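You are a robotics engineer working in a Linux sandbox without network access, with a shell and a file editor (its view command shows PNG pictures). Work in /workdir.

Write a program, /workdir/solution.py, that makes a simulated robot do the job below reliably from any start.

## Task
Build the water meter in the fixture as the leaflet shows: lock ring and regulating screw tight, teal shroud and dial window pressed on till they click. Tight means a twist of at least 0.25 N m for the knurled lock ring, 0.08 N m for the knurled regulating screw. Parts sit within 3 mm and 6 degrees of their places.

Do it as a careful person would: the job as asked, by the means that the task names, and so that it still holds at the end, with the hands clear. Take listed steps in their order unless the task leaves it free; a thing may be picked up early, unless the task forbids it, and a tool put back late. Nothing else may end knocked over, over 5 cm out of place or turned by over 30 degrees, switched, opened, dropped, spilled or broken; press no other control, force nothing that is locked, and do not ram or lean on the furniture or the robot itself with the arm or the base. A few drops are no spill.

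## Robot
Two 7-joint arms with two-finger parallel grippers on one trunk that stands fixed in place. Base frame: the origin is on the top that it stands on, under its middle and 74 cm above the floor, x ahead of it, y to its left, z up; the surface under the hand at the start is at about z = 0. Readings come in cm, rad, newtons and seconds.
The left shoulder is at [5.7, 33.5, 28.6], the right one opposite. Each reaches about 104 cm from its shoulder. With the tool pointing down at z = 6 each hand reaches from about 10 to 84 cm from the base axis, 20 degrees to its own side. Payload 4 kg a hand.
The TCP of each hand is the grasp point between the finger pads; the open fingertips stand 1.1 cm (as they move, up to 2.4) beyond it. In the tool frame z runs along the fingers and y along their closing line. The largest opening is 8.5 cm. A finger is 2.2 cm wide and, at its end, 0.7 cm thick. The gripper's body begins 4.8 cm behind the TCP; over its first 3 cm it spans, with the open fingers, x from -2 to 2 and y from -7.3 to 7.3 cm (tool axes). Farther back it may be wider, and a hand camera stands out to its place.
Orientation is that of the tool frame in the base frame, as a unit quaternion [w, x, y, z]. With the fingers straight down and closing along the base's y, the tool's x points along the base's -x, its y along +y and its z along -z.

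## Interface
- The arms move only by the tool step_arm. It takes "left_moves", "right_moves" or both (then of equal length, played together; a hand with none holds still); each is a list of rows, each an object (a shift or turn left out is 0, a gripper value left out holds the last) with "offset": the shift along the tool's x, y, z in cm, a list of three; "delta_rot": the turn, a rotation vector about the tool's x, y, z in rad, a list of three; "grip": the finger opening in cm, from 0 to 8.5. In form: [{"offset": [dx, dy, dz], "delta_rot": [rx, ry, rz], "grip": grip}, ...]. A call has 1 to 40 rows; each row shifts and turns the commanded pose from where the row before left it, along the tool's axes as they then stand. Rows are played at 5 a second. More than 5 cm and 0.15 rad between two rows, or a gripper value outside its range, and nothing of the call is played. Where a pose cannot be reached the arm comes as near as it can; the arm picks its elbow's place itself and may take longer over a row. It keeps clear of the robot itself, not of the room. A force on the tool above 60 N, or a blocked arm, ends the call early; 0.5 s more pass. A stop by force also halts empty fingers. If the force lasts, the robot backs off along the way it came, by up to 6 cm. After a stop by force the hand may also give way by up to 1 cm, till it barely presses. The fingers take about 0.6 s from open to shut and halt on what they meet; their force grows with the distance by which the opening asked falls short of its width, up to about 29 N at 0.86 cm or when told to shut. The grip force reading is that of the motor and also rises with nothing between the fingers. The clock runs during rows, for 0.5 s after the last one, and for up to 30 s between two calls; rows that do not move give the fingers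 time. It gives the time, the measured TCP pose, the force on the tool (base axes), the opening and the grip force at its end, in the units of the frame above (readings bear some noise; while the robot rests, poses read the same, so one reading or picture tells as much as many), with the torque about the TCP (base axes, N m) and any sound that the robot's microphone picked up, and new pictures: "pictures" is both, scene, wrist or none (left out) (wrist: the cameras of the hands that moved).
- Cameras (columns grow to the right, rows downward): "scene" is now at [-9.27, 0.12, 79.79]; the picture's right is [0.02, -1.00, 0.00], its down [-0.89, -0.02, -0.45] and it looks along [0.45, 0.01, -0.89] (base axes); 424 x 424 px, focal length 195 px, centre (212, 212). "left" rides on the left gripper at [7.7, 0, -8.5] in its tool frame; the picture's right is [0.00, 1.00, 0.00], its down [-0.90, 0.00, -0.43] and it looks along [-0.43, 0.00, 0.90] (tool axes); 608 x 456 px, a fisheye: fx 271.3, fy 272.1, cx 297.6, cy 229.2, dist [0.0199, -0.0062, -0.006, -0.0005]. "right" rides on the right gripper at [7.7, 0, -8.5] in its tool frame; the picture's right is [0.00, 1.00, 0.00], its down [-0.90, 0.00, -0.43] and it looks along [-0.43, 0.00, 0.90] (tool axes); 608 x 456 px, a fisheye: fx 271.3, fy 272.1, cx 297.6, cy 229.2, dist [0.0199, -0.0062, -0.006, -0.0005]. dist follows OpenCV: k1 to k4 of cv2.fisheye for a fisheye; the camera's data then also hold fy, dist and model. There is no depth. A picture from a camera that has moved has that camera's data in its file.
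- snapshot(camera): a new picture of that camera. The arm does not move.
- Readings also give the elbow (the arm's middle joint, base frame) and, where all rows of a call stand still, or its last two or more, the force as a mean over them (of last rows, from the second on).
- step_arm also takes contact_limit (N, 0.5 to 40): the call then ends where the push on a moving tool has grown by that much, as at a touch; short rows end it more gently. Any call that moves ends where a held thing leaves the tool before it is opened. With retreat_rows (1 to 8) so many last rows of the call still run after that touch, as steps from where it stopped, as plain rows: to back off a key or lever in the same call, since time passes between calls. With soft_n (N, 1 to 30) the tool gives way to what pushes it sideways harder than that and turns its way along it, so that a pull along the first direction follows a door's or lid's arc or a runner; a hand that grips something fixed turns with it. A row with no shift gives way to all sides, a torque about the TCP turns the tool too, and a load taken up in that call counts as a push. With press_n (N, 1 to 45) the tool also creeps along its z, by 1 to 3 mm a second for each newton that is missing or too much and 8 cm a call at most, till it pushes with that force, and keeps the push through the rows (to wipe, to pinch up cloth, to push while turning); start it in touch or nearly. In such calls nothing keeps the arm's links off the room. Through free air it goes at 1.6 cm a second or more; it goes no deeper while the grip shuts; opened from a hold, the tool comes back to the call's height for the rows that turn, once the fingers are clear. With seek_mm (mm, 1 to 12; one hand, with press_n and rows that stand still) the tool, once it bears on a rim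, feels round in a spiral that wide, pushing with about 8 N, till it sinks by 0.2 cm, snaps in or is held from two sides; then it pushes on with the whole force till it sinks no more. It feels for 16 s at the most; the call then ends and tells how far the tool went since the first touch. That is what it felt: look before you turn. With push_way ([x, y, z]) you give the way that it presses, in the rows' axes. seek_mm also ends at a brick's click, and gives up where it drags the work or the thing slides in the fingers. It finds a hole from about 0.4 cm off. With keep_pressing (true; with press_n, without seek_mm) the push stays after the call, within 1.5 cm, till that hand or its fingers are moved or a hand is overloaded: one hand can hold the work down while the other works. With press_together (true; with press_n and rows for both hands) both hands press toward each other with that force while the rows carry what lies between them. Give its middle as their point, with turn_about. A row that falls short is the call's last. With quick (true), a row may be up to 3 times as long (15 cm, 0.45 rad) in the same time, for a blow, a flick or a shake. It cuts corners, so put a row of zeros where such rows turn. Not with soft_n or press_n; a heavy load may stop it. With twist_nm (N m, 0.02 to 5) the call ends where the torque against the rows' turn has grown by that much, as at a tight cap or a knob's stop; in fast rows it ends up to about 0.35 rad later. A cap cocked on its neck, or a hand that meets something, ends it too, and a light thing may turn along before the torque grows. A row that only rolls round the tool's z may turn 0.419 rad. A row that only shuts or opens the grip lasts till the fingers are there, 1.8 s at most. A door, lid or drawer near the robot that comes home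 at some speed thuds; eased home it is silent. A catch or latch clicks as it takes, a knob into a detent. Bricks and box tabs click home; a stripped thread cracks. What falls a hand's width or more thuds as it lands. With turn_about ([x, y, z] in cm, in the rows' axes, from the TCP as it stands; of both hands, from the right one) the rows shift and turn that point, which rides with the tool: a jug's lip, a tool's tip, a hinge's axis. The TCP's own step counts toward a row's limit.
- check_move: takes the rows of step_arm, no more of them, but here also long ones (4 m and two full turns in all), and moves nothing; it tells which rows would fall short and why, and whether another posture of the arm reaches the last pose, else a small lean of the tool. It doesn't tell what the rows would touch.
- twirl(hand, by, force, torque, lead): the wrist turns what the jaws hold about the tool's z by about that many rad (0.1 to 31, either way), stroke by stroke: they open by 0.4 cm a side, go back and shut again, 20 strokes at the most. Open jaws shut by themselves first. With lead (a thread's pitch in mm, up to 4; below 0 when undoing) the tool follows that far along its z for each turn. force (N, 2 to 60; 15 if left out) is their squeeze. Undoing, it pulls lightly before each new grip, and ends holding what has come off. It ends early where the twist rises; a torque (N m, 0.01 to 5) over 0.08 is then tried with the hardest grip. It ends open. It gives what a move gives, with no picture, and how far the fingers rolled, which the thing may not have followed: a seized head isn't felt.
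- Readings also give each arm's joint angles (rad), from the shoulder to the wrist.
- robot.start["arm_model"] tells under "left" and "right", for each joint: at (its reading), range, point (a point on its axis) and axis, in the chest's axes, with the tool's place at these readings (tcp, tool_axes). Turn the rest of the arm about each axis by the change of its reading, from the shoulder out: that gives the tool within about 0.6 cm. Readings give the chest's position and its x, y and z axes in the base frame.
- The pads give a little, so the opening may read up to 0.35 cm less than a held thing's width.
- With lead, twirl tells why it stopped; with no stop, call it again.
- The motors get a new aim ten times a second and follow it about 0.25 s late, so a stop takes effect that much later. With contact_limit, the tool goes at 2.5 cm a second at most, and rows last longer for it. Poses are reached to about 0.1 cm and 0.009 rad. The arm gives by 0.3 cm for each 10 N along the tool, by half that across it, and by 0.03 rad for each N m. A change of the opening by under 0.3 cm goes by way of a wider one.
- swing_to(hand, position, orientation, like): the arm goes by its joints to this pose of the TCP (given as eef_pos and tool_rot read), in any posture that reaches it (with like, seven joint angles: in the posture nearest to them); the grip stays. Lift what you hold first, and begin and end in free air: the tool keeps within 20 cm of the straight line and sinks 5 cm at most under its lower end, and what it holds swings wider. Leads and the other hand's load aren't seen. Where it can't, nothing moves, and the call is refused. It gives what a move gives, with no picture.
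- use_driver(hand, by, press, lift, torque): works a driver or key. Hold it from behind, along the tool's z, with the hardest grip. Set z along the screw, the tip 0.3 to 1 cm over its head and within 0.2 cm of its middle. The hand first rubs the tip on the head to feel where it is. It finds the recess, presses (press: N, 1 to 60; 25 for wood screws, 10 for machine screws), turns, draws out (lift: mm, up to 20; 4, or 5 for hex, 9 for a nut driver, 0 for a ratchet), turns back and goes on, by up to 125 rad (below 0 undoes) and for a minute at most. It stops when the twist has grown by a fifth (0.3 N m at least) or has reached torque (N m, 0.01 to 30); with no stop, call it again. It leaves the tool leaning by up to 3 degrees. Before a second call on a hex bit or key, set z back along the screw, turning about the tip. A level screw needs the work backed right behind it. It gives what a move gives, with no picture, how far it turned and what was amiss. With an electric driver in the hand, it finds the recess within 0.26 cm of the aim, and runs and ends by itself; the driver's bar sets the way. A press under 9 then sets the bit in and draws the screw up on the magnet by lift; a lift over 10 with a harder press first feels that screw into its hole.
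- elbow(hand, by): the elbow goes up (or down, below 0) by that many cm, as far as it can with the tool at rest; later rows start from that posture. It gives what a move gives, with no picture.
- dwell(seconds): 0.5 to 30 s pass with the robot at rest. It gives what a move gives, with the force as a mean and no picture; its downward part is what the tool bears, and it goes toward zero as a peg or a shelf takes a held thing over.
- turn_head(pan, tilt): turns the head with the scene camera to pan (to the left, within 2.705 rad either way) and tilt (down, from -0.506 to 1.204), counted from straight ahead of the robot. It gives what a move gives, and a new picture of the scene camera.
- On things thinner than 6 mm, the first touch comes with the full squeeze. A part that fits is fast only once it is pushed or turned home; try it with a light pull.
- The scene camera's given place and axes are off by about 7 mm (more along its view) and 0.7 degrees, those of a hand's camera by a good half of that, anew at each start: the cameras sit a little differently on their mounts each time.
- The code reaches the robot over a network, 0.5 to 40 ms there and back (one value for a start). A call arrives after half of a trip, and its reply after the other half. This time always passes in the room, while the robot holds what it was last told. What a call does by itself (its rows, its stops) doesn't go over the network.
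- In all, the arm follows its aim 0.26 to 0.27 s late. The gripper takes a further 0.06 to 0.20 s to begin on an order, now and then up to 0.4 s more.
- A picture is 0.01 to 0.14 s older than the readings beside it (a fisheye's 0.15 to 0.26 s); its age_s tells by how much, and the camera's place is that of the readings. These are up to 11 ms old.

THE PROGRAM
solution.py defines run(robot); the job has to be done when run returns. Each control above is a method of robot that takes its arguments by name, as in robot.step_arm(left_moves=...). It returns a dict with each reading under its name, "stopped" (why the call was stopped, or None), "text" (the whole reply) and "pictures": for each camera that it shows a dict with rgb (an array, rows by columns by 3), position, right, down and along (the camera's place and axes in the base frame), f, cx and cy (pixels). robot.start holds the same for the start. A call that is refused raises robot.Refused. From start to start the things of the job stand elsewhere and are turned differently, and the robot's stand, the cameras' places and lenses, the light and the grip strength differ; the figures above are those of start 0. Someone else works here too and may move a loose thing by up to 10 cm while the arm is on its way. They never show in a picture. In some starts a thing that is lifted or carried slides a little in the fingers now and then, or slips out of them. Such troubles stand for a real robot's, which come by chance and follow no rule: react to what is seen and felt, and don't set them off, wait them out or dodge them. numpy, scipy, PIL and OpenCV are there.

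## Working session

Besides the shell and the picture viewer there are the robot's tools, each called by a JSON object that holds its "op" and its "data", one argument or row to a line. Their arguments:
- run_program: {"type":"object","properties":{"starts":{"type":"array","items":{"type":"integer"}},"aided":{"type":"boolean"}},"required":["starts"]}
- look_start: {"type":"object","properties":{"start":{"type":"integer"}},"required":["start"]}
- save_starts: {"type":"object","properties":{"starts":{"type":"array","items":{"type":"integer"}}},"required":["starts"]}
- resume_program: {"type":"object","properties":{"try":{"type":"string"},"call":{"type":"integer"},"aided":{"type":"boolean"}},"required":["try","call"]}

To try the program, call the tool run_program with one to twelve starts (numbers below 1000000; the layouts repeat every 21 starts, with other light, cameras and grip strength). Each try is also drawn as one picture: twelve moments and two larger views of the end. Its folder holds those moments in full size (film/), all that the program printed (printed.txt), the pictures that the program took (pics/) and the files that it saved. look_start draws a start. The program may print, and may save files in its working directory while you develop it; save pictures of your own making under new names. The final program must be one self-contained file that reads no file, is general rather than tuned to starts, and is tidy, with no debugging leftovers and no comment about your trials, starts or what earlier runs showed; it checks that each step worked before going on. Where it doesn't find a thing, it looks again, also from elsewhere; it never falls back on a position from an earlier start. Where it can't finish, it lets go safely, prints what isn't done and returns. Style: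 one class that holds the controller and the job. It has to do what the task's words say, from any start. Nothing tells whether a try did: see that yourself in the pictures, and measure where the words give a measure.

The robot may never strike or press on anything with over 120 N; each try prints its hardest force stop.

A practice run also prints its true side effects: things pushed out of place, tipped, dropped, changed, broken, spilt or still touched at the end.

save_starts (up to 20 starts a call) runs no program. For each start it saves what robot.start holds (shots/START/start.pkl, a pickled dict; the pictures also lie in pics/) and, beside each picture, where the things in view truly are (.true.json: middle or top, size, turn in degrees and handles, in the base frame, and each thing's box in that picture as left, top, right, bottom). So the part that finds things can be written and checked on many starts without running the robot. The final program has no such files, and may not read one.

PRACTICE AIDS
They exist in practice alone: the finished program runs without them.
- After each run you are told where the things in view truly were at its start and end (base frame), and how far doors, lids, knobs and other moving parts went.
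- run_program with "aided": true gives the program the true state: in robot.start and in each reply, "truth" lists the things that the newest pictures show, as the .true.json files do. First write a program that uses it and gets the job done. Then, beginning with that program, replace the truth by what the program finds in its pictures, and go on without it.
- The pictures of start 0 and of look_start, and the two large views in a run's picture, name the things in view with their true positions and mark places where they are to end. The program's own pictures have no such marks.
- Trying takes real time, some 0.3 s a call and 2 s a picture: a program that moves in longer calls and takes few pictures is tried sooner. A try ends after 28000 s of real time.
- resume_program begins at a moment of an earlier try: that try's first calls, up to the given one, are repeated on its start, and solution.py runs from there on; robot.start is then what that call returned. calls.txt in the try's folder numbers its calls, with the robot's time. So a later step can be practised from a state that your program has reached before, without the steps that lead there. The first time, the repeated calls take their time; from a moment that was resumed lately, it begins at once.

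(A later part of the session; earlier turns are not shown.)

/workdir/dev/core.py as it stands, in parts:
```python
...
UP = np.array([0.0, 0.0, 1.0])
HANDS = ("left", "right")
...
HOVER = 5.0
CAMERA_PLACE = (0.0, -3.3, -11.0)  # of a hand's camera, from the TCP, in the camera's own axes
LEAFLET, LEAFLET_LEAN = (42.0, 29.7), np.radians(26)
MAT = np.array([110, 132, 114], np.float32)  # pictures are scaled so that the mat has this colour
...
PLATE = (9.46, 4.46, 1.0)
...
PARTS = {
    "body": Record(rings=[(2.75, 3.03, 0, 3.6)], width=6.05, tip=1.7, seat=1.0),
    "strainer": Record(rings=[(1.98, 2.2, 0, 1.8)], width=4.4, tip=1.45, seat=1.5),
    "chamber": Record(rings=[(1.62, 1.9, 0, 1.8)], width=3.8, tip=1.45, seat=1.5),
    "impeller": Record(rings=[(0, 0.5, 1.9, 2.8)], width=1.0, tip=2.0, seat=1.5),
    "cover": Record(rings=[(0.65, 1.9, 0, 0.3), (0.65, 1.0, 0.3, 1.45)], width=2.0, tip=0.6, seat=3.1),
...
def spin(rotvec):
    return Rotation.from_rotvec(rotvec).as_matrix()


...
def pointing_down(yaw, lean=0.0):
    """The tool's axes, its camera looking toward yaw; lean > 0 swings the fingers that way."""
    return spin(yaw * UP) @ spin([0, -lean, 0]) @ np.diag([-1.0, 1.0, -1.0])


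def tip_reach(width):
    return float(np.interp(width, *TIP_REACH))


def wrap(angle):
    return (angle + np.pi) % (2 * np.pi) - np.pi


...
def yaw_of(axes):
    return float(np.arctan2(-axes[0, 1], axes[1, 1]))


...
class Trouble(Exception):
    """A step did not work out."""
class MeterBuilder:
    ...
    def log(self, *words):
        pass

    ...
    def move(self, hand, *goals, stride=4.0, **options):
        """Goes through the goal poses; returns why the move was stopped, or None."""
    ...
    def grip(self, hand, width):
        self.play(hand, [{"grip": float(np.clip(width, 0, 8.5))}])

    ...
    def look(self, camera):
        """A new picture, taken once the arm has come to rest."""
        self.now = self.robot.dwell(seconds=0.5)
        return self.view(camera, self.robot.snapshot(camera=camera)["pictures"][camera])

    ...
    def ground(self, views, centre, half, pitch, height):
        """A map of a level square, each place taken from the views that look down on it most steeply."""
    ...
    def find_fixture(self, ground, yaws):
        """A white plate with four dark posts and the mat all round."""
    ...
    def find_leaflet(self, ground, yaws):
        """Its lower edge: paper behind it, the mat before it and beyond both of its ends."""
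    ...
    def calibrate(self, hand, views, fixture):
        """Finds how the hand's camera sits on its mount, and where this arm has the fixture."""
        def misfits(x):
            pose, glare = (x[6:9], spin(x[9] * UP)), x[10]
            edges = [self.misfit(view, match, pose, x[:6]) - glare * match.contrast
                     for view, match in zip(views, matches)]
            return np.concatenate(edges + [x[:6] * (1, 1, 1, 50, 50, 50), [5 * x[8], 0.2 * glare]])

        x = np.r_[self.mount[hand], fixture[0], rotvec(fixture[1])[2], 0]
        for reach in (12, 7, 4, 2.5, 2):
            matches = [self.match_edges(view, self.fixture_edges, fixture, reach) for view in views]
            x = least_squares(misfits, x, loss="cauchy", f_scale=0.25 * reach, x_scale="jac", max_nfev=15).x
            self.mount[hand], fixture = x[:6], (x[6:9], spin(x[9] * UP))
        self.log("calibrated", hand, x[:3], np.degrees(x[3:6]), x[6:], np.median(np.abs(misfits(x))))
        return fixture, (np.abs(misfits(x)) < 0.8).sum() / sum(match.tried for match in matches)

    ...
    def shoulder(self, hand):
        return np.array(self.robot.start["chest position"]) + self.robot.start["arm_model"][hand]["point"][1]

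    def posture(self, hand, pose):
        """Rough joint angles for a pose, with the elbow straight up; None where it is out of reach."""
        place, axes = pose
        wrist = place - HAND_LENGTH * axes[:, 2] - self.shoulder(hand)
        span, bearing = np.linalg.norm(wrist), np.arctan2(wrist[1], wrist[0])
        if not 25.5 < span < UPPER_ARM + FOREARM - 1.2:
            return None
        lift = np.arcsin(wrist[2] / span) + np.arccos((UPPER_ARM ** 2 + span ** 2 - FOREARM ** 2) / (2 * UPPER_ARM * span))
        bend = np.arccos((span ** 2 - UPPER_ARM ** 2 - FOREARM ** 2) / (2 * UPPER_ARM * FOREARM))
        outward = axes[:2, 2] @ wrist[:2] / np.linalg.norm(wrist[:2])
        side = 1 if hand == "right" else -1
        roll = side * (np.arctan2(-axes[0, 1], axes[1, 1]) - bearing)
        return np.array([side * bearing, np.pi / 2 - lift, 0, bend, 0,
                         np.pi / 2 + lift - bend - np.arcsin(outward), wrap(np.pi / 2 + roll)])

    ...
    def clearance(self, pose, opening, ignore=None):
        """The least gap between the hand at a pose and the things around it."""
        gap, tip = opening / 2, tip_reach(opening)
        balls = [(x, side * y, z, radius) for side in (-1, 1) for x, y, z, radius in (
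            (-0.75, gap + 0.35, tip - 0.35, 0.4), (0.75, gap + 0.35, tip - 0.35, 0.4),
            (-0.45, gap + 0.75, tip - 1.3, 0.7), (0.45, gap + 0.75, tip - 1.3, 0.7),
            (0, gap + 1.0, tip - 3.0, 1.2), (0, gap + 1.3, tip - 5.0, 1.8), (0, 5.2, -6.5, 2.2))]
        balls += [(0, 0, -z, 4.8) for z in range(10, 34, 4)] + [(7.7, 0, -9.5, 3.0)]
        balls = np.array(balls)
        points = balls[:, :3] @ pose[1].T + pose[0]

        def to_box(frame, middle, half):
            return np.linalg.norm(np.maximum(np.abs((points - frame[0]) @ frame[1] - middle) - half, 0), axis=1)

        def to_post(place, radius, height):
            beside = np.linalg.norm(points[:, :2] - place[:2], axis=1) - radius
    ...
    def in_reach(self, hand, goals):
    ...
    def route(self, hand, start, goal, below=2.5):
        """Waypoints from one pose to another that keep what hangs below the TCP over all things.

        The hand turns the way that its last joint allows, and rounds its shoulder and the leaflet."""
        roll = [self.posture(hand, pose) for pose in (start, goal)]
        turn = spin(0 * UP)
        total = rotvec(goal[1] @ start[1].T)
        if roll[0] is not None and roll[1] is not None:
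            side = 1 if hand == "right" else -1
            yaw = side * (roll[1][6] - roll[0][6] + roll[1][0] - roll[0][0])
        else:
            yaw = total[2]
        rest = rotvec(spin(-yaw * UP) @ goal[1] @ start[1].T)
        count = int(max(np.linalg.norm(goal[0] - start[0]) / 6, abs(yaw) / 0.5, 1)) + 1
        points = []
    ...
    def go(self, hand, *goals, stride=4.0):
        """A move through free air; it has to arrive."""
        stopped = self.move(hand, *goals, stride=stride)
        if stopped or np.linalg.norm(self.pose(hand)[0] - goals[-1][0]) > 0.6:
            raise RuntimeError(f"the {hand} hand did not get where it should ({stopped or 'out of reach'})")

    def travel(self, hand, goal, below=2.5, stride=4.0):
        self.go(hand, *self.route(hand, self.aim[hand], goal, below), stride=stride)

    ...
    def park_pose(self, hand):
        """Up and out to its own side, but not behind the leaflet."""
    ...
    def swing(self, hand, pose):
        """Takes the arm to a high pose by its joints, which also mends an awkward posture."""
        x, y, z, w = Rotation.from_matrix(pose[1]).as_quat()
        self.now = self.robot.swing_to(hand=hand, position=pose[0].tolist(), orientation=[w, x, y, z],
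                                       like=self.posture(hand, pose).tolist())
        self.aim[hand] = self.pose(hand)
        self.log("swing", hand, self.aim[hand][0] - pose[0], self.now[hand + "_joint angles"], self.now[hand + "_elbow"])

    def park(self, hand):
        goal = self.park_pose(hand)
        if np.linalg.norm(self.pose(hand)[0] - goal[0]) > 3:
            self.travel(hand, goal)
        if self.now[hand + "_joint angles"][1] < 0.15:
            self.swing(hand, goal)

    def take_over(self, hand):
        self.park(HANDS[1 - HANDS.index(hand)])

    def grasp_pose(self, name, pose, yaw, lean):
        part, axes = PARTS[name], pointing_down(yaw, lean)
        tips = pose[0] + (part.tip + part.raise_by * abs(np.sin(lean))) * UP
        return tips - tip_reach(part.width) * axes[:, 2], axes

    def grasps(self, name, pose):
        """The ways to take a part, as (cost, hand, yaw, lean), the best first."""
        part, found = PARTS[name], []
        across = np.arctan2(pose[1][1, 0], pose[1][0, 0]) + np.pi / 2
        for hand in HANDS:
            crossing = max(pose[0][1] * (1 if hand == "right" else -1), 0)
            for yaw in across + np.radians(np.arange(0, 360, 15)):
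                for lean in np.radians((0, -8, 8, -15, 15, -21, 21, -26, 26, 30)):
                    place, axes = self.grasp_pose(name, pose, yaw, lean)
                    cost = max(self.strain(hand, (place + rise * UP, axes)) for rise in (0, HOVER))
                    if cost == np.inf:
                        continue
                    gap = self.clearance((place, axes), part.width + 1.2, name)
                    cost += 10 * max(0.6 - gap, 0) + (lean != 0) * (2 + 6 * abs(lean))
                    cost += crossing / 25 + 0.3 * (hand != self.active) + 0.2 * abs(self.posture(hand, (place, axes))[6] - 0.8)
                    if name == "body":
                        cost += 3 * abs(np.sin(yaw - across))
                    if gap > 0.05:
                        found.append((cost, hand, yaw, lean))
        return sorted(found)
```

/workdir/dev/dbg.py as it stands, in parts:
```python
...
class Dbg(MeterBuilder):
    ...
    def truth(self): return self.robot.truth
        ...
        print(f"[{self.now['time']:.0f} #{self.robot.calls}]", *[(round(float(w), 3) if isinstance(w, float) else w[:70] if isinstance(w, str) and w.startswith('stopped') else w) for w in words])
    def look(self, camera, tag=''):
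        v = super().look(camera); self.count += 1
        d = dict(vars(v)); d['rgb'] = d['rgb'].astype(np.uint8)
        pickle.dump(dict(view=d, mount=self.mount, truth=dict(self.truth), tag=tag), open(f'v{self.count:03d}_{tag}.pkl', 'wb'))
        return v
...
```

```bash
cd /workdir; python3 - <<'EOF'
s = open('dev/core.py').read()
s = s.replace('''CAMERA_PLACE = (0.0, -3.3, -11.0)  # of a hand's camera, from the TCP, in the camera's own axes
''', '''CAMERA_IN_TOOL = (7.7, 0.0, -8.5)
CAMERA_PLACE = (0.0, -3.3, -11.0)  # the same place, from the TCP, in the camera's own axes
''')
s = s.replace("[(7.7, 0, -9.5, 3.0)]", "[(*CAMERA_IN_TOOL, 3.2)]")
s = s.replace("        turn = spin(0 * UP)\n", "")
s = s.replace("roll = side * (np.arctan2(-axes[0, 1], axes[1, 1]) - bearing)", "roll = side * (yaw_of(axes) - bearing)")
s = s.replace("raise RuntimeError(", "raise Trouble(")
i = s.index("    def park(self, hand):")
s = s[:i] + '''    def park(self, hand):
        goal = self.park_pose(hand)
        if self.now[hand + "_joint angles"][1] < 0.05:
            self.swing(hand, goal)
        elif self.fixture is None:
            self.move(hand, goal)
        elif np.linalg.norm(self.pose(hand)[0] - goal[0]) > 3:
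            self.move(hand, *self.route(hand, self.aim[hand], goal))
        if self.now[hand + "_joint angles"][1] < 0.15:
            self.swing(hand, goal)

    def take_over(self, hand):
        self.park(HANDS[1 - HANDS.index(hand)])
        self.active = hand

    def effort(self, hand, pose):
        """The strain of a pose, with something added for leaning, reaching across and changing hands."""
        strain = self.strain(hand, pose)
        if strain == np.inf:
            return strain
        outward = (pose[0] - self.shoulder(hand)) * (1, 1, 0)
        sideways = np.cross(outward / np.linalg.norm(outward), pose[1][:, 2])[2]
        crossing = max(pose[0][1] * (1 if hand == "right" else -1), 0)
        return (strain + 5 * np.arccos(min(-pose[1][2, 2], 1)) + 3 * abs(sideways) + crossing / 25
                + 0.3 * (hand != self.active) + 0.2 * abs(self.posture(hand, pose)[6] - 0.8))

    def viewpoints(self, target, distance):
        """Poses from which a camera looks down on a place past its fingers, as (cost, hand, pose), the best first."""
        found = []
        for hand in HANDS:
            for yaw in np.radians(np.arange(0, 360, 20)):
                for lean in np.radians((0, -12, 12, -24, 24, 36)):
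                    axes = pointing_down(yaw, lean)
                    pose = target - distance * pointing_down(yaw, lean + 0.12)[:, 2] - axes @ CAMERA_IN_TOOL, axes
                    cost = self.effort(hand, pose)
                    if cost < np.inf and self.clearance(pose, 8.5) > 2:
                        found.append((cost, hand, pose))
        return sorted(found, key=lambda each: each[0])

    def grasp_pose(self, name, pose, yaw, lean):
        part, axes = PARTS[name], pointing_down(yaw, lean)
        tips = pose[0] + (part.tip + part.raise_by * abs(np.sin(lean))) * UP
        return tips - tip_reach(part.width) * axes[:, 2], axes

    def grasps(self, name, pose):
        """The ways to take a part, as (cost, hand, yaw, lean), the best first."""
        part, found = PARTS[name], []
        along = yaw_of(pose[1])
        for hand in HANDS:
            for yaw in along + np.radians(np.arange(0, 360, 15)):
                for lean in np.radians((0, -8, 8, -15, 15, -21, 21, -26, 26, 30)):
                    place, axes = self.grasp_pose(name, pose, yaw, lean)
                    cost = max(self.effort(hand, (place + rise * UP, axes)) for rise in (0, HOVER))
                    if cost == np.inf:
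                        continue
                    gap = self.clearance((place, axes), part.width + 1.2, name)
                    cost += 10 * max(0.6 - gap, 0) + 2 * (lean != 0)
                    if name == "body":
                        cost += 5 * abs(np.sin(yaw - along))
                    if gap > 0.05:
                        found.append((cost, hand, yaw, lean))
        return sorted(found)

    # ------------------------------------------------------------------ getting to know the bench

    def find_bench(self):
        """Takes the hands out of the head camera's way and finds the fixture and the leaflet with it."""
        for hand in HANDS:
            place, axes = self.aim[hand]
            self.move(hand, (np.r_[place[:2], max(place[2], 34)], axes))
        for hand in HANDS:
            self.park(hand)
        for pan, tilt in ((0, 1.1), (0.5, 1.0), (-0.5, 1.0)):
            self.now = self.robot.turn_head(pan=pan, tilt=tilt)
            scene = self.look("scene")
            score, fixture = self.find_fixture(self.ground([scene], (45, 0), 60, 0.5, PLATE[2]), np.radians(np.arange(0, 180, 4)))
            sides = []
            for axes in (fixture[1], fixture[1] @ spin(np.pi * UP)):
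                behind = self.ground([scene], fixture[0] + 35 * axes[:, 1], 45, 0.5, 0.2)
                sides.append((*self.find_leaflet(behind, yaw_of(axes) + np.radians(np.arange(-24, 25, 2))), axes))
            leaflet_score, leaflet, axes = max(sides, key=lambda side: side[0])
            self.log("bench", score, fixture[0], yaw_of(axes), [side[0] for side in sides], leaflet[0], yaw_of(leaflet[1]))
            if score > 0.27 and leaflet_score > 0.27:
                self.fixture, self.leaflet = (fixture[0], axes), leaflet
                return
        raise Trouble("the fixture or the leaflet was not found")

    def measure_fixture(self, hand):
        """Looks at the fixture from five sides, which tells its place and how the hand's camera sits."""
        self.take_over(hand)
        self.grip(hand, 8.5)
        place, side = self.fixture[0], 1 if hand == "right" else -1
        outward, views = place - self.shoulder(hand), []
        for roll, lean, height in ((-0.85, 0, 15), (0, -0.35, 8), (0, 0, 8), (-1.05, 0.26, 9), (-2.1, 0, 8)):
            poses = [(place + height * UP, pointing_down(np.arctan2(outward[1], outward[0]) + side * roll, share * lean))
                     for share in (1, 0.5, 0)]
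            self.travel(hand, min(poses, key=lambda pose: self.strain(hand, pose) > 0.5), below=1)
            views.append(self.look(hand))
        _, rough = self.find_fixture(self.ground(views, place, 18, 0.25, PLATE[2]),
                                     yaw_of(self.fixture[1]) + np.radians(np.arange(-6, 7)))
        fixture, share = self.calibrate(hand, views, rough)
        self.log("fixture", hand, rough[0], fixture[0], share)
        if share < 0.5:
            raise Trouble("the fixture does not look as it should")
        self.fixture = fixture[0] * (1, 1, 0), fixture[1]

    def survey(self, spread=1.0):
        """Pictures of the whole bench from above."""
        targets = [self.fixture[0] + self.fixture[1] @ (spread * u, spread * v, 0)
                   for u, v in ((0, -8), (-26, -8), (-26, 11), (0, 11), (26, 11), (26, -8))]
        stops, views = [stop for target in targets for stop in self.viewpoints(target, 34)[:1]], []
        for _, hand, pose in sorted(stops, key=lambda stop: stop[1] != self.active):
            self.take_over(hand)
            self.travel(hand, pose)
            views.append(self.look(hand))
        return views
'''
s = s.replace("for reach in (12, 7, 4, 2.5, 2):", "for reach in (15, 10, 6, 4, 2.5, 2):")
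open('dev/core.py','w').write(s)

s = open('dev/dbg.py').read()
s = s.replace("    def look(self, camera, tag=''):\n        v = super().look(camera); self.count += 1", "    tag = ''\n    def look(self, camera, tag=''):\n        v = super().look(camera); self.count += 1; tag = tag or self.tag")
s = s.replace("truth=dict(self.truth), tag=tag)", "truth=dict(self.truth), tag=tag, fixture=self.fixture, leaflet=self.leaflet, loose=dict(self.loose))")
open('dev/dbg.py','w').write(s)
EOF
cat > dev/d1.py <<'EOF'
def run(robot):
    b = Dbg(robot); b.tag = 'scene'; b.find_bench()
    t = b.truth['leaflet']; A = spin(np.radians(t['yaw']) * UP); L0 = np.array([*t['centre'][:2], 0]) - 9.65 * A[:, 1]
    print('LEAFLET err', ((b.leaflet[0] - L0) @ A)[:2], np.degrees(wrap(yaw_of(b.leaflet[1]) - yaw_of(A))))
    b.tag = 'cal'
    for h in ('right', 'left'): b.measure_fixture(h)
    b.tag = 'survey'; b.survey()
    for k in PARTS:
        t = b.truth[k]
        b.loose[k] = (np.array([*t['centre'][:2], t['centre'][2] - 0.15 if k == 'seal' else 0.9 if k == 'screw' else 0.]), spin(np.radians(t['yaw']) * UP))
    for name in PARTS:
        pose = b.loose[name]
        G = b.grasps(name, pose); print(name, pose[0], [(round(float(c), 2), h, round(np.degrees(wrap(y))), round(np.degrees(l))) for c, h, y, l in G[:3]])
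        if not G: continue
        _, hand, yaw, lean = G[0]
        b.take_over(hand); p, R = b.grasp_pose(name, pose, yaw, lean)
        try:
            b.travel(hand, (p + HOVER * UP, R))
            b.look(hand, name + '_above'); b.in_reach(hand, [(p, R)])
            print('   joints', b.now[hand + '_joint angles'], b.posture(hand, (p + HOVER * UP, R)))
            if name == 'seal':
                for c, h, y, l in G:
                    if h == hand and abs(wrap(y - yaw)) > 1.3:
                        p, R = b.grasp_pose(name, pose, y, l); b.travel(hand, (p + HOVER * UP, R)); b.look(hand, 'seal_side'); break
        except Trouble as e:
            print('TROUBLE', e, b.now[hand + '_joint angles'], b.now['text'][-300:])
EOF
cat dev/core.py dev/dbg.py dev/d1.py > solution.py; python3 -c "import ast;ast.parse(open('solution.py').read())"
```

```text
(no output)
```

{"op": "run_program", "data": {
  "starts": [19,5],
  "aided": true
}}

```text
start 19: the program ran to its end; ended at 181 s after 122 calls; force stops 0; side effects: none; picture: runs/022_start19/film.png
truly, at the start (base frame, cm): brass meter body middle [24.7, -18.8, 1.8], turned -5.0 degrees; blue strainer ring middle [34.8, 6.2, 0.9], turned -3.0 degrees; black measuring chamber middle [27.3, -4.9, 0.9], turned -3.0 degrees; white impeller middle [16.6, -5.0, 1.4], turned -8.0 degrees; orange chamber cover middle [43.6, 4.3, 0.7], turned 29.0 degrees; red seal ring middle [25.1, 5.2, 0.6], turned 31.0 degrees; brass sealing plate middle [65.6, -16.6, 0.7], turned 6.0 degrees; steel shield ring middle [73.5, -14.9, 0.5], turned 5.0 degrees; dial register middle [54.8, 2.6, 1.6], turned 3.0 degrees; knurled lock ring middle [87.3, -11.9, 1.1], turned 26.0 degrees; teal shroud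 middle [71.1, -5.0, 1.4], turned 8.0 degrees; white dial window middle [64.6, 5.6, 0.7], turned -5.0 degrees; knurled regulating screw middle [79.0, 7.0, 1.8], turned 0.0 degrees; leaflet middle [58.0, 22.6, 13.3], turned 0.0 degrees
truly, at the end (base frame, cm): brass meter body middle [24.7, -18.8, 1.8], turned -5.0 degrees; blue strainer ring middle [34.8, 6.2, 0.9], turned -3.0 degrees; black measuring chamber middle [27.3, -4.9, 0.9], turned -3.0 degrees; white impeller middle [16.6, -5.0, 1.4], turned -8.0 degrees; orange chamber cover middle [43.6, 4.3, 0.7], turned 29.0 degrees; red seal ring middle [25.1, 5.2, 0.6], turned 31.0 degrees; brass sealing plate middle [58.1, -15.5, 0.7], turned 5.0 degrees; steel shield ring middle [73.5, -14.9, 0.5], turned 5.0 degrees; dial register middle [54.8, 2.6, 1.6], turned 3.0 degrees; knurled lock ring middle [87.3, -11.9, 1.1], turned 26.0 degrees; teal shroud middle [71.1, -5.0, 1.4], turned 8.0 degrees; white dial window middle [64.6, 5.6, 0.7], turned -5.0 degrees; knurled regulating screw middle [79.0, 7.0, 1.8], turned 0.0 degrees; leaflet middle [58.0, 22.6, 13.3], turned 0.0 degrees
pper arm on someth
   >> 112 step_arm ['hardest press of base, trunk or arm so far: 62 N', 'stops so far: 10']
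[168 #112] move right [71.1 -5.   8.1] miss [-0.13 -0.17  0.08] [ 0.04  0.2  -0.45] F [-0.1, 0.4, 0.8] None
   >> 113 dwell ['hardest press of base, trunk or arm so far: 62 N', 'stops so far: 10']
   joints [0.267, 1.299, -0.801, 0.456, 0.764, 1.518, 2.164] [0.41 1.2  0.   0.52 0.   1.42 0.78]
window [64.6  5.6  0. ] [(0.25, 'right', -5, 0), (0.27, 'right', -20, 0), (0.31, 'right', 10, 0)]
   >> 116 step_arm ['the left upper arm leant on something, up to 43 N', 'hardest press of base, trunk or arm so far: 62 N', 'stops so far: 11']
[170 #116] move left [54.07 33.52 34.  ] miss [-3.33 -6.75 -0.87] [ 0.35 -2.18  1.57] F [-0.6, 0.5, 0.1] stopped in row 3 (left hand): the arm was blocked (upper arm on someth
   >> 117 step_arm ['the left upper arm leant on something, up to 12 N', 'hardest press of base, trunk or arm so far: 62 N', 'stops so far: 11']
[172 #117] move right [64.6   5.6   7.39] miss [-0.06 -0.05  0.06] [ 0.    0.   -0.28] F [0.3, -0.2, 1.3] None
   >> 118 dwell ['the left upper arm leant on something, up to 11 N', 'hardest press of base, trunk or arm so far: 62 N', 'stops so far: 11']
   joints [0.421, 1.285, -0.806, 0.531, 0.768, 1.478, 2.253] [0.58 1.18 0.   0.6  0.   1.37 0.9 ]
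screw [79.   7.   0.9] [(3.81, 'left', -15, 15), (3.94, 'left', -30, 15), (3.96, 'left', 0, 15)]
   >> 121 step_arm ['the left upper arm leant on something, up to 21 N', 'hardest press of base, trunk or arm so far: 62 N', 'stops so far: 11']
[179 #121] move right [ 46.09 -59.87  34.  ] miss [-0.15  0.01 -0.04] [ 0.27  0.07 -0.28] F [0.1, -0.2, 0.1] None
   >> 122 step_arm ['the left upper arm leant on something, up to 44 N', 'hardest press of base, trunk or arm so far: 62 N', 'stops so far: 12']
[181 #122] move left [78.4   7.16  9.19] miss [-27.1   17.68  23.48] [-3.66 23.41 74.61] F [0.8, -1.0, -0.2] stopped in row 3 (left hand): the arm was blocked; the commanded pose 
TROUBLE the left hand did not get where it should (stopped in row 3 (left hand): the arm was blocked; the commanded pose is now the measured one) [0.024, 0.353, -0.234, 1.374, 0.093, 1.396, 2.396] o 44 N
chest position: [-0.01, -0.01, 28.58]
chest axes: [[1.0, 0.0, 0.0], [0.0, 1.0, 0.0], [0.0, 0.0, 1.0]]
head pan, tilt: [-0.002, 1.098]
hardest press of base, trunk or arm so far: 62 N
stops so far: 12
stopped in row 3 (left hand): the arm was blocked; the commanded pose is now the measured one

start 5: the program ran to its end; ended at 222 s after 120 calls; force stops 0; side effects: none; picture: runs/022_start5/film.png
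truly, at the start (base frame, cm): brass meter body middle [10.3, 10.4, 1.8], turned -84.0 degrees; blue strainer ring middle [33.6, 7.3, 0.9], turned -65.0 degrees; black measuring chamber middle [18.6, 10.0, 0.9], turned -117.0 degrees; white impeller middle [23.0, 30.5, 1.4], turned -52.0 degrees; orange chamber cover middle [27.7, 17.8, 0.7], turned -85.0 degrees; red seal ring middle [37.8, 28.8, 0.6], turned -103.0 degrees; brass sealing plate middle [7.4, -8.2, 0.7], turned -78.0 degrees; steel shield ring middle [13.2, -24.6, 0.5], turned -59.0 degrees; dial register middle [22.6, -19.4, 1.6], turned -100.0 degrees; knurled lock ring middle [26.7, -40.3, 1.1], turned -100.0 degrees; teal shroud middle [32.5, -25.2, 1.4], turned -91.0 degrees; white dial window middle [32.9, -14.5, 0.7], turned -118.0 degrees; knurled regulating screw middle [37.0, -34.0, 1.8], turned -90.0 degrees; leaflet middle [55.9, 0.0, 13.3], turned -87.0 degrees
truly, at the end (base frame, cm): brass meter body middle [10.3, 10.4, 1.8], turned -84.0 degrees; blue strainer ring middle [33.6, 7.3, 0.9], turned -65.0 degrees; black measuring chamber middle [18.6, 10.0, 0.9], turned -117.0 degrees; orange chamber cover middle [27.7, 17.8, 0.7], turned -85.0 degrees; brass sealing plate middle [7.4, -8.2, 0.7], turned -78.0 degrees; steel shield ring middle [13.2, -24.6, 0.5], turned -59.0 degrees; dial register middle [22.6, -19.4, 1.6], turned -100.0 degrees; knurled lock ring middle [26.7, -40.3, 1.1], turned -100.0 degrees; teal shroud middle [32.5, -25.2, 1.4], turned -91.0 degrees; white dial window middle [32.9, -14.5, 0.7], turned -118.0 degrees; knurled regulating screw middle [37.0, -34.0, 1.8], turned -90.0 degrees; leaflet middle [55.9, 0.0, 13.3], turned -87.0 degrees
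 (4.03, 'left', -93, -15), (4.13, 'left', -108, -15)]
[169 #90] move left [ 7.4  -8.2   7.92] miss [ 0.03 -0.06 -0.17] [ 0.03 -0.28  0.16] F [-0.3, -0.3, -0.5] None
   joints [1.651, 0.569, 0.164, 1.944, -0.145, 0.641, -0.037] [ 1.54  0.57  0.    1.92  0.    0.65 -1.75]
shield [ 13.2 -24.6   0. ] [(3.89, 'left', -89, 8), (4.25, 'left', -104, 8), (4.53, 'left', -89, 15)]
[177 #94] move left [ 13.19 -24.29   7.86] miss [ 0.13 -0.19 -0.06] [ 0.1  -0.15  0.11] F [-0.1, 0.3, 0.4] None
   joints [1.101, 0.873, -0.607, 1.47, 0.614, 0.845, 2.8] [1.44 0.78 0.   1.48 0.   0.75 1.68]
lock [ 26.7 -40.3   0. ] [(3.17, 'right', -25, -8), (3.23, 'right', -40, -8), (3.26, 'right', -10, -8)]
[186 #98] move left [45.81 60.6  34.  ] miss [-0.18  0.28 -0.11] [ 0.1  -0.17  0.11] F [-0.6, -0.5, -0.5] None
[190 #99] move right [ 26.94 -40.41   7.97] miss [-0.01 -0.01  0.13] [-0.01 -0.02  0.18] F [0.5, -0.2, 0.3] None
   joints [-1.176, 0.698, -1.168, 2.375, 0.855, 0.815, 2.059] [-0.37  0.36  0.    2.41  0.    0.51  1.51]
register [ 22.6 -19.4   0. ] [(1.09, 'left', -25, 0), (1.12, 'left', -40, 0), (1.14, 'left', -10, 0)]
[195 #103] move right [ 46.08 -59.84  34.  ] miss [-0.05 -0.03 -0.04] [ 0.51 -0.31  0.17] F [-0.2, 0.1, -0.6] None
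[202 #104] move left [ 22.6  -19.4    8.88] miss [ 0.12 -0.13  0.05] [0.13 0.59 0.51] F [-0.1, -0.4, -1.2] None
   joints [1.023, 0.834, -0.431, 1.403, 0.375, 0.984, 2.035] [1.27 0.79 0.   1.4  0.   0.95 0.74]
shroud [ 32.5 -25.2   0. ] [(0.31, 'right', -31, 0), (0.34, 'right', -16, 0), (0.36, 'right', -46, 0)]
[210 #108] move left [45.81 60.6  34.  ] miss [-0.25  0.03 -0.02] [-0.38  0.24  0.11] F [-0.4, 0.0, -0.4] None
[214 #109] move right [ 32.5 -25.2   8.1] miss [-0.12 -0.06 -0.16] [-0.28  0.49 -0.57] F [0.4, 0.0, -0.8] None
   joints [-0.433, 0.59, -0.976, 2.342, 0.878, 0.642, 1.37] [0.28 0.36 0.   2.38 0.   0.4  0.75]
window [ 32.9 -14.5   0. ] [(0.01, 'right', -13, 0), (0.04, 'right', 2, 0), (0.06, 'right', -28, 0)]
[217 #113] move right [ 32.9  -14.5    7.39] miss [ 0.04  0.07 -0.12] [-0.57  0.27  0.05] F [-0.7, -0.2, -0.6] None
   joints [-0.094, 0.716, -1.004, 2.19, 0.93, 0.761, 1.365] [0.6  0.45 0.   2.24 0.   0.46 0.74]
screw [ 37.  -34.    0.9] [(0.01, 'right', -45, 0), (0.05, 'right', -60, 0), (0.06, 'right', -30, 0)]
[221 #117] move right [ 37.   -34.     9.12] miss [ 0.05 -0.14 -0.1 ] [ 0.37 -0.15  0.14] F [0.0, -0.3, -0.6] None
   joints [-0.745, 0.607, -0.976, 2.229, 0.805, 0.712, 1.557] [-0.04  0.38  0.    2.26  0.    0.5   0.83]
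```

```bash
cd /workdir; grep -v "hardest press" runs/022_start19/printed.txt | cut -c1-230 | head -90; grep -c "" runs/022_start19/printed.txt; grep -n "leant" runs/022_start19/printed.txt | head -5 | cut -c1-200
```

```text
[1 #1] move left [44.68 10.83 34.  ] miss [ 0.    0.06 -0.04] [-0.2 -0.2  0. ] F [-0.2, -1.2, -0.6] None
[2 #2] move right [ 36.93 -27.45  34.6 ] miss [-0.01  0.   -0.01] [0. 0. 0.] F [0.2, -0.2, -1.4] None
[3 #3] move left [45.69 60.62 34.  ] miss [ -0.85 -38.97  -0.11] [  0.28  -0.07 -86.74] F [-0.7, -0.4, 0.0] stopped in row 5 (left hand): the arm was blocked; the commanded pose 
[12 #4] swing right [ 0.01  0.02 -0.08] [-1.154, 0.632, -1.126, 1.201, 0.564, 1.627, 2.19] [14.95, -55.84, 63.0]
[14 #7] bench 0.497 [52.25 -5.75  0.  ] -0.0 [0.41483160853385925, 0.27129846811294556] [59. 15.  0.] -0.035
LEAFLET err [1.   2.05] -2.0000000000000027
[18 #8] move left [54.07 33.52 34.  ] miss [ -9.09 -11.76  -0.01] [  0.49  -0.29 -26.74] F [-0.7, -0.7, -0.7] stopped in row 3 (left hand): the arm was blocked (upper arm on someth
[23 #10] move right [52.25 -5.75 15.  ] miss [ 0.    0.03 -0.2 ] [-0.36  0.26 -0.07] F [0.4, -0.1, -0.2] None
[27 #13] move right [52.25 -5.75  8.  ] miss [ 0.04 -0.07 -0.05] [-0.47  0.08 -0.02] F [0.9, -0.4, 0.9] None
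[30 #16] move right [52.25 -5.75  8.  ] miss [0.01 0.02 0.04] [ 0.25 -0.14  0.09] F [0.0, 0.0, -0.7] None
[33 #19] move right [52.25 -5.75  9.  ] miss [-0.01  0.05 -0.02] [ 0.09 -0.59 -0.11] F [-0.4, -1.2, 1.1] None
[37 #22] move right [52.25 -5.75  8.  ] miss [-0.01 -0.02  0.01] [-0.    0.28 -0.12] F [0.9, -0.2, 0.1] None
[38 #24] calibrated right [-0.08  0.31 -0.26] [-0.28  0.3  -0.35] [50.   -7.54 -0.09  0.01  0.38] 0.229
[38 #24] fixture right [49.62 -7.62  0.  ] [50.   -7.54 -0.09] 0.96
[44 #25] move right [ 46.09 -59.87  34.  ] miss [-0.18 -0.09 -0.06] [ 0.51 -0.31  0.17] F [-0.1, -0.3, 0.1] None
[48 #27] move left [50.   -7.54 15.  ] miss [-0.04 -0.03  0.09] [0.39 0.22 0.17] F [0.5, -1.4, 0.5] None
[52 #30] move left [50.   -7.54  8.  ] miss [ 0.05 -0.02 -0.06] [-0.73  0.3   0.03] F [0.9, 0.6, 0.9] None
[54 #33] move left [50.   -7.54  8.  ] miss [-0.01  0.01 -0.02] [ 0.11 -0.26 -0.  ] F [-0.1, -0.2, 0.9] None
[58 #36] move left [50.   -7.54  9.  ] miss [ 0.   -0.04 -0.03] [-0.36 -0.4  -0.34] F [0.3, -0.1, -0.9] None
[62 #39] move left [50.   -7.54  8.  ] miss [0.02 0.01 0.03] [-0.16 -0.12 -0.29] F [-0.3, 0.3, 0.1] None
[63 #41] calibrated left [ 0.47  0.26 -0.45] [-0.19 -0.09  0.25] [49.99 -7.52 -0.07 -0.    0.1 ] 0.19
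[63 #41] fixture left [49.87 -7.91  0.  ] [49.99 -7.52 -0.07] 0.988
[68 #42] move left [ 27.36 -16.64  25.26] miss [ 0.01 -0.02 -0.01] [-0.07 -0.39  0.13] F [-0.6, 0.3, -0.5] None
[72 #45] move left [53.45  4.72 25.26] miss [0.1  0.05 0.02] [-0.27  0.36  0.26] F [0.7, -0.3, -0.5] None
[78 #48] move left [69.3   9.01 23.95] miss [ 0.03 -0.06 -0.01] [-0.22  0.14  0.03] F [0.6, 0.1, 0.4] None
[84 #51] move left [54.07 33.52 34.  ] miss [ 4.07 -6.8  -2.38] [-3.24  3.75 42.9 ] F [-0.6, -0.4, 0.4] stopped in row 17 (left hand): the arm was blocked (upper arm on somet
[88 #52] move right [ 53.36 -16.77  25.26] miss [-0.22  0.04 -0.06] [-0.27 -0.36  0.13] F [-1.4, -0.1, 0.8] None
[90 #55] move left [54.07 33.52 34.  ] miss [ 3.39 -5.68 -2.11] [-1.96  2.82 35.57] F [0.0, 0.0, 0.0] stopped in row 4 (left hand): the arm was blocked (upper arm on someth
[93 #56] move right [27.67  3.6  25.26] miss [-0.15  0.06 -0.07] [-0.2 -0.2  0.2] F [-1.2, -0.6, -0.6] None
[96 #59] move left [54.07 33.52 34.  ] miss [ 3.79 -6.98 -2.11] [-2.02  3.84 31.26] F [0.3, 0.7, -0.4] stopped in row 3 (left hand): the arm was blocked (upper arm on someth
[101 #60] move right [ 74.35 -16.23  25.46] miss [-0.07  0.05  0.09] [-0.34  0.32  0.45] F [0.0, -0.7, 0.0] None
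body [ 24.7 -18.8   0. ] [(1.13, 'left', -5, 0), (2.37, 'left', -20, 0), (2.47, 'left', 10, 0)]
[106 #63] move right [ 46.09 -59.87  34.  ] miss [ 0.01  0.04 -0.13] [-0.14 -0.62 -0.11] F [0.5, -0.8, 0.5] None
[112 #64] move left [ 24.7  -18.8    8.59] miss [ 0.05 -0.05 -0.21] [0.21 0.19 0.12] F [1.3, -0.9, -0.6] None
   joints [0.96, 0.853, -0.48, 1.405, 0.429, 0.988, 1.688] [1.23 0.8  0.   1.4  0.   0.94 0.43]
strainer [34.8  6.2  0. ] [(0.01, 'left', -3, 0), (0.04, 'left', 12, 0), (0.06, 'left', -18, 0)]
[116 #68] move left [34.8   6.2   8.65] miss [ 0.   -0.02 -0.08] [ 0.39 -0.41  0.24] F [-0.6, 0.8, -0.4] None
   joints [0.387, 0.59, -0.513, 1.981, 0.454, 0.686, 2.005] [0.76 0.53 0.   1.99 0.   0.63 0.86]
chamber [27.3 -4.9  0. ] [(0.2, 'left', -18, 0), (0.24, 'left', -3, 0), (0.25, 'left', -33, 0)]
[119 #72] move left [27.3  -4.9   8.73] miss [ 0.    0.02 -0.04] [ 0.17 -0.23  0.1 ] F [-0.7, 0.1, 0.1] None
   joints [0.672, 0.67, -0.578, 1.841, 0.506, 0.782, 1.936] [1.07 0.59 0.   1.84 0.   0.71 0.82]
impeller [16.6 -5.   0. ] [(0.23, 'left', -38, 0), (0.23, 'left', -23, 0), (0.28, 'left', -53, 0)]
[122 #76] move left [16.6  -5.    9.43] miss [-0.01 -0.02  0.01] [-0.13 -0.38 -0.12] F [-0.3, 0.6, -0.3] None
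   joints [0.831, 0.613, -0.665, 1.967, 0.552, 0.745, 1.979] [1.3  0.51 0.   1.97 0.   0.66 0.93]
cover [43.6  4.3  0. ] [(0.03, 'left', -1, 0), (0.03, 'left', 14, 0), (0.08, 'left', -16, 0)]
[126 #80] move left [43.6   4.3   8.01] miss [ 0.    0.12 -0.01] [-0.2   0.   -0.25] F [-0.1, -0.2, 0.3] None
   joints [0.326, 0.726, -0.506, 1.717, 0.456, 0.817, 2.119] [0.66 0.66 0.   1.72 0.   0.76 0.93]
seal [25.1   5.2   0.45] [(0.01, 'left', -14, 0), (0.05, 'left', 1, 0), (0.06, 'left', -29, 0)]
[130 #84] move left [25.1   5.2   7.41] miss [ 0.03 -0.02  0.08] [ 0.2  -0.02  0.18] F [0.5, 0.3, 0.0] None
   joints [0.564, 0.539, -0.541, 2.168, 0.52, 0.564, 1.894] [0.98 0.47 0.   2.17 0.   0.49 0.84]
[135 #88] move left [25.1   5.2   7.41] miss [ 0.   -0.05 -0.04] [0.04 0.72 0.59] F [0.5, 1.0, -0.1] None
plate [ 65.6 -16.6   0. ] [(0.32, 'right', -24, 0), (0.34, 'right', -39, 0), (0.37, 'right', -9, 0)]
[140 #91] move left [54.07 33.52 34.  ] miss [-5.23 -6.13 -3.17] [-0.05 -0.63  8.41] F [0.8, 0.8, -0.4] stopped in row 18 (left hand): the arm was blocked (upper arm on somet
[146 #92] move right [ 65.6  -16.6    7.92] miss [0.08 0.12 0.08] [-0.32 -0.55  0.17] F [0.2, -0.1, 0.5] None
   joints [-0.101, 1.134, -0.963, 1.093, 0.888, 1.3, 1.965] [0.27 0.93 0.   1.14 0.   1.08 0.88]
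shield [ 73.5 -14.9   0. ] [(0.01, 'right', -25, 0), (0.04, 'right', -40, 0), (0.07, 'right', -10, 0)]
[148 #96] move left [54.07 33.52 34.  ] miss [-4.93 -6.63 -2.6 ] [-0.19 -0.87  6.13] F [-0.3, -0.1, -0.4] stopped in row 4 (left hand): the arm was blocked (upper arm on someth
[150 #97] move right [ 73.5  -14.9    7.79] miss [0.05 0.05 0.09] [ 0.2  -0.04  0.31] F [0.0, -1.1, -0.2] None
   joints [0.079, 1.295, -0.922, 0.546, 0.874, 1.499, 2.199] [0.26 1.16 0.   0.62 0.   1.36 0.87]
lock [ 87.3 -11.9   0. ] [(4.48, 'right', 11, 21), (4.49, 'right', 11, 26), (4.74, 'right', 26, 26)]
[153 #101] move left [54.07 33.52 34.  ] miss [-4.49 -7.07 -2.04] [-0.28 -1.31  4.48] F [0.1, -0.1, 0.7] stopped in row 4 (left hand): the arm was blocked (upper arm on someth
[155 #102] move right [ 86.63 -12.03   7.99] miss [-0.08  0.02  0.02] [0.01 0.29 0.36] F [-0.6, -0.5, -0.5] None
   joints [0.173, 1.396, -0.915, 0.276, 0.967, 1.216, 2.932] [0.26 1.29 0.   0.38 0.   1.1  1.5 ]
register [54.8  2.6  0. ] [(0.12, 'right', -12, 0), (0.14, 'right', 3, 0), (0.17, 'right', -27, 0)]
[158 #106] move left [54.07 33.52 34.  ] miss [-4.11 -7.53 -1.61] [-0.38 -1.75  2.83] F [0.1, 0.0, -0.3] stopped in row 3 (left hand): the arm was blocked (upper arm on someth
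[162 #107] move right [54.8   2.6   8.88] miss [-0.11 -0.1   0.24] [ 0.04  0.4  -0.1 ] F [-0.6, 0.1, -0.6] None
   joints [0.258, 1.065, -0.883, 1.154, 0.787, 1.255, 1.836] [0.63 0.88 0.   1.2  0.   1.06 0.73]
shroud [71.1 -5.   0. ] [(0.17, 'right', -22, 0), (0.22, 'right', -7, 0), (0.23, 'right', -37, 0)]
[165 #111] move left [54.07 33.52 34.  ] miss [-3.94 -7.85 -1.24] [-0.52 -1.99  1.81] F [-0.5, 0.3, 0.6] stopped in row 4 (left hand): the arm was blocked (upper arm on someth
[168 #112] move right [71.1 -5.   8.1] miss [-0.13 -0.17  0.08] [ 0.04  0.2  -0.45] F [-0.1, 0.4, 0.8] None
   joints [0.267, 1.299, -0.801, 0.456, 0.764, 1.518, 2.164] [0.41 1.2  0.   0.52 0.   1.42 0.78]
window [64.6  5.6  0. ] [(0.25, 'right', -5, 0), (0.27, 'right', -20, 0), (0.31, 'right', 10, 0)]
[170 #116] move left [54.07 33.52 34.  ] miss [-3.33 -6.75 -0.87] [ 0.35 -2.18  1.57] F [-0.6, 0.5, 0.1] stopped in row 3 (left hand): the arm was blocked (upper arm on someth
[172 #117] move right [64.6   5.6   7.39] miss [-0.06 -0.05  0.06] [ 0.    0.   -0.28] F [0.3, -0.2, 1.3] None
   joints [0.421, 1.285, -0.806, 0.531, 0.768, 1.478, 2.253] [0.58 1.18 0.   0.6  0.   1.37 0.9 ]
screw [79.   7.   0.9] [(3.81, 'left', -15, 15), (3.94, 'left', -30, 15), (3.96, 'left', 0, 15)]
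[179 #121] move right [ 46.09 -59.87  34.  ] miss [-0.15  0.01 -0.04] [ 0.27  0.07 -0.28] F [0.1, -0.2, 0.1] None
[181 #122] move left [78.4   7.16  9.19] miss [-27.1   17.68  23.48] [-3.66 23.41 74.61] F [0.8, -1.0, -0.2] stopped in row 3 (left hand): the arm was blocked; the commanded pose 
TROUBLE the left hand did not get where it should (stopped in row 3 (left hand): the arm was blocked; the commanded pose is now the measured one) [0.024, 0.353, -0.234, 1.374, 0.093, 1.396, 2.396] o 44 N
chest position: [-0.01, -0.01, 28.58]
chest axes: [[1.0, 0.0, 0.0], [0.0, 1.0, 0.0], [0.0, 0.0, 1.0]]
head pan, tilt: [-0.002, 1.098]
stops so far: 12
stopped in row 3 (left hand): the arm was blocked; the commanded pose is now the measured one
163
3:   >> 3 step_arm ['the left upper arm leant on something, up to 40 N', 'hardest press of base, trunk or arm so far: 34 N', 'stops so far: 1']
5:   >> 4 swing_to ['the left upper arm leant on something, up to 29 N', 'hardest press of base, trunk or arm so far: 34 N', 'stops so far: 1']
7:   >> 5 turn_head ['the left upper arm leant on something, up to 10 N', 'hardest press of base, trunk or arm so far: 34 N', 'stops so far: 1']
8:   >> 6 dwell ['the left upper arm leant on something, up to 9 N', 'hardest press of base, trunk or arm so far: 34 N', 'stops so far: 1']
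11:   >> 8 step_arm ['the left upper arm leant on something, up to 60 N', 'hardest press of base, trunk or arm so far: 57 N', 'stops so far: 2']
```

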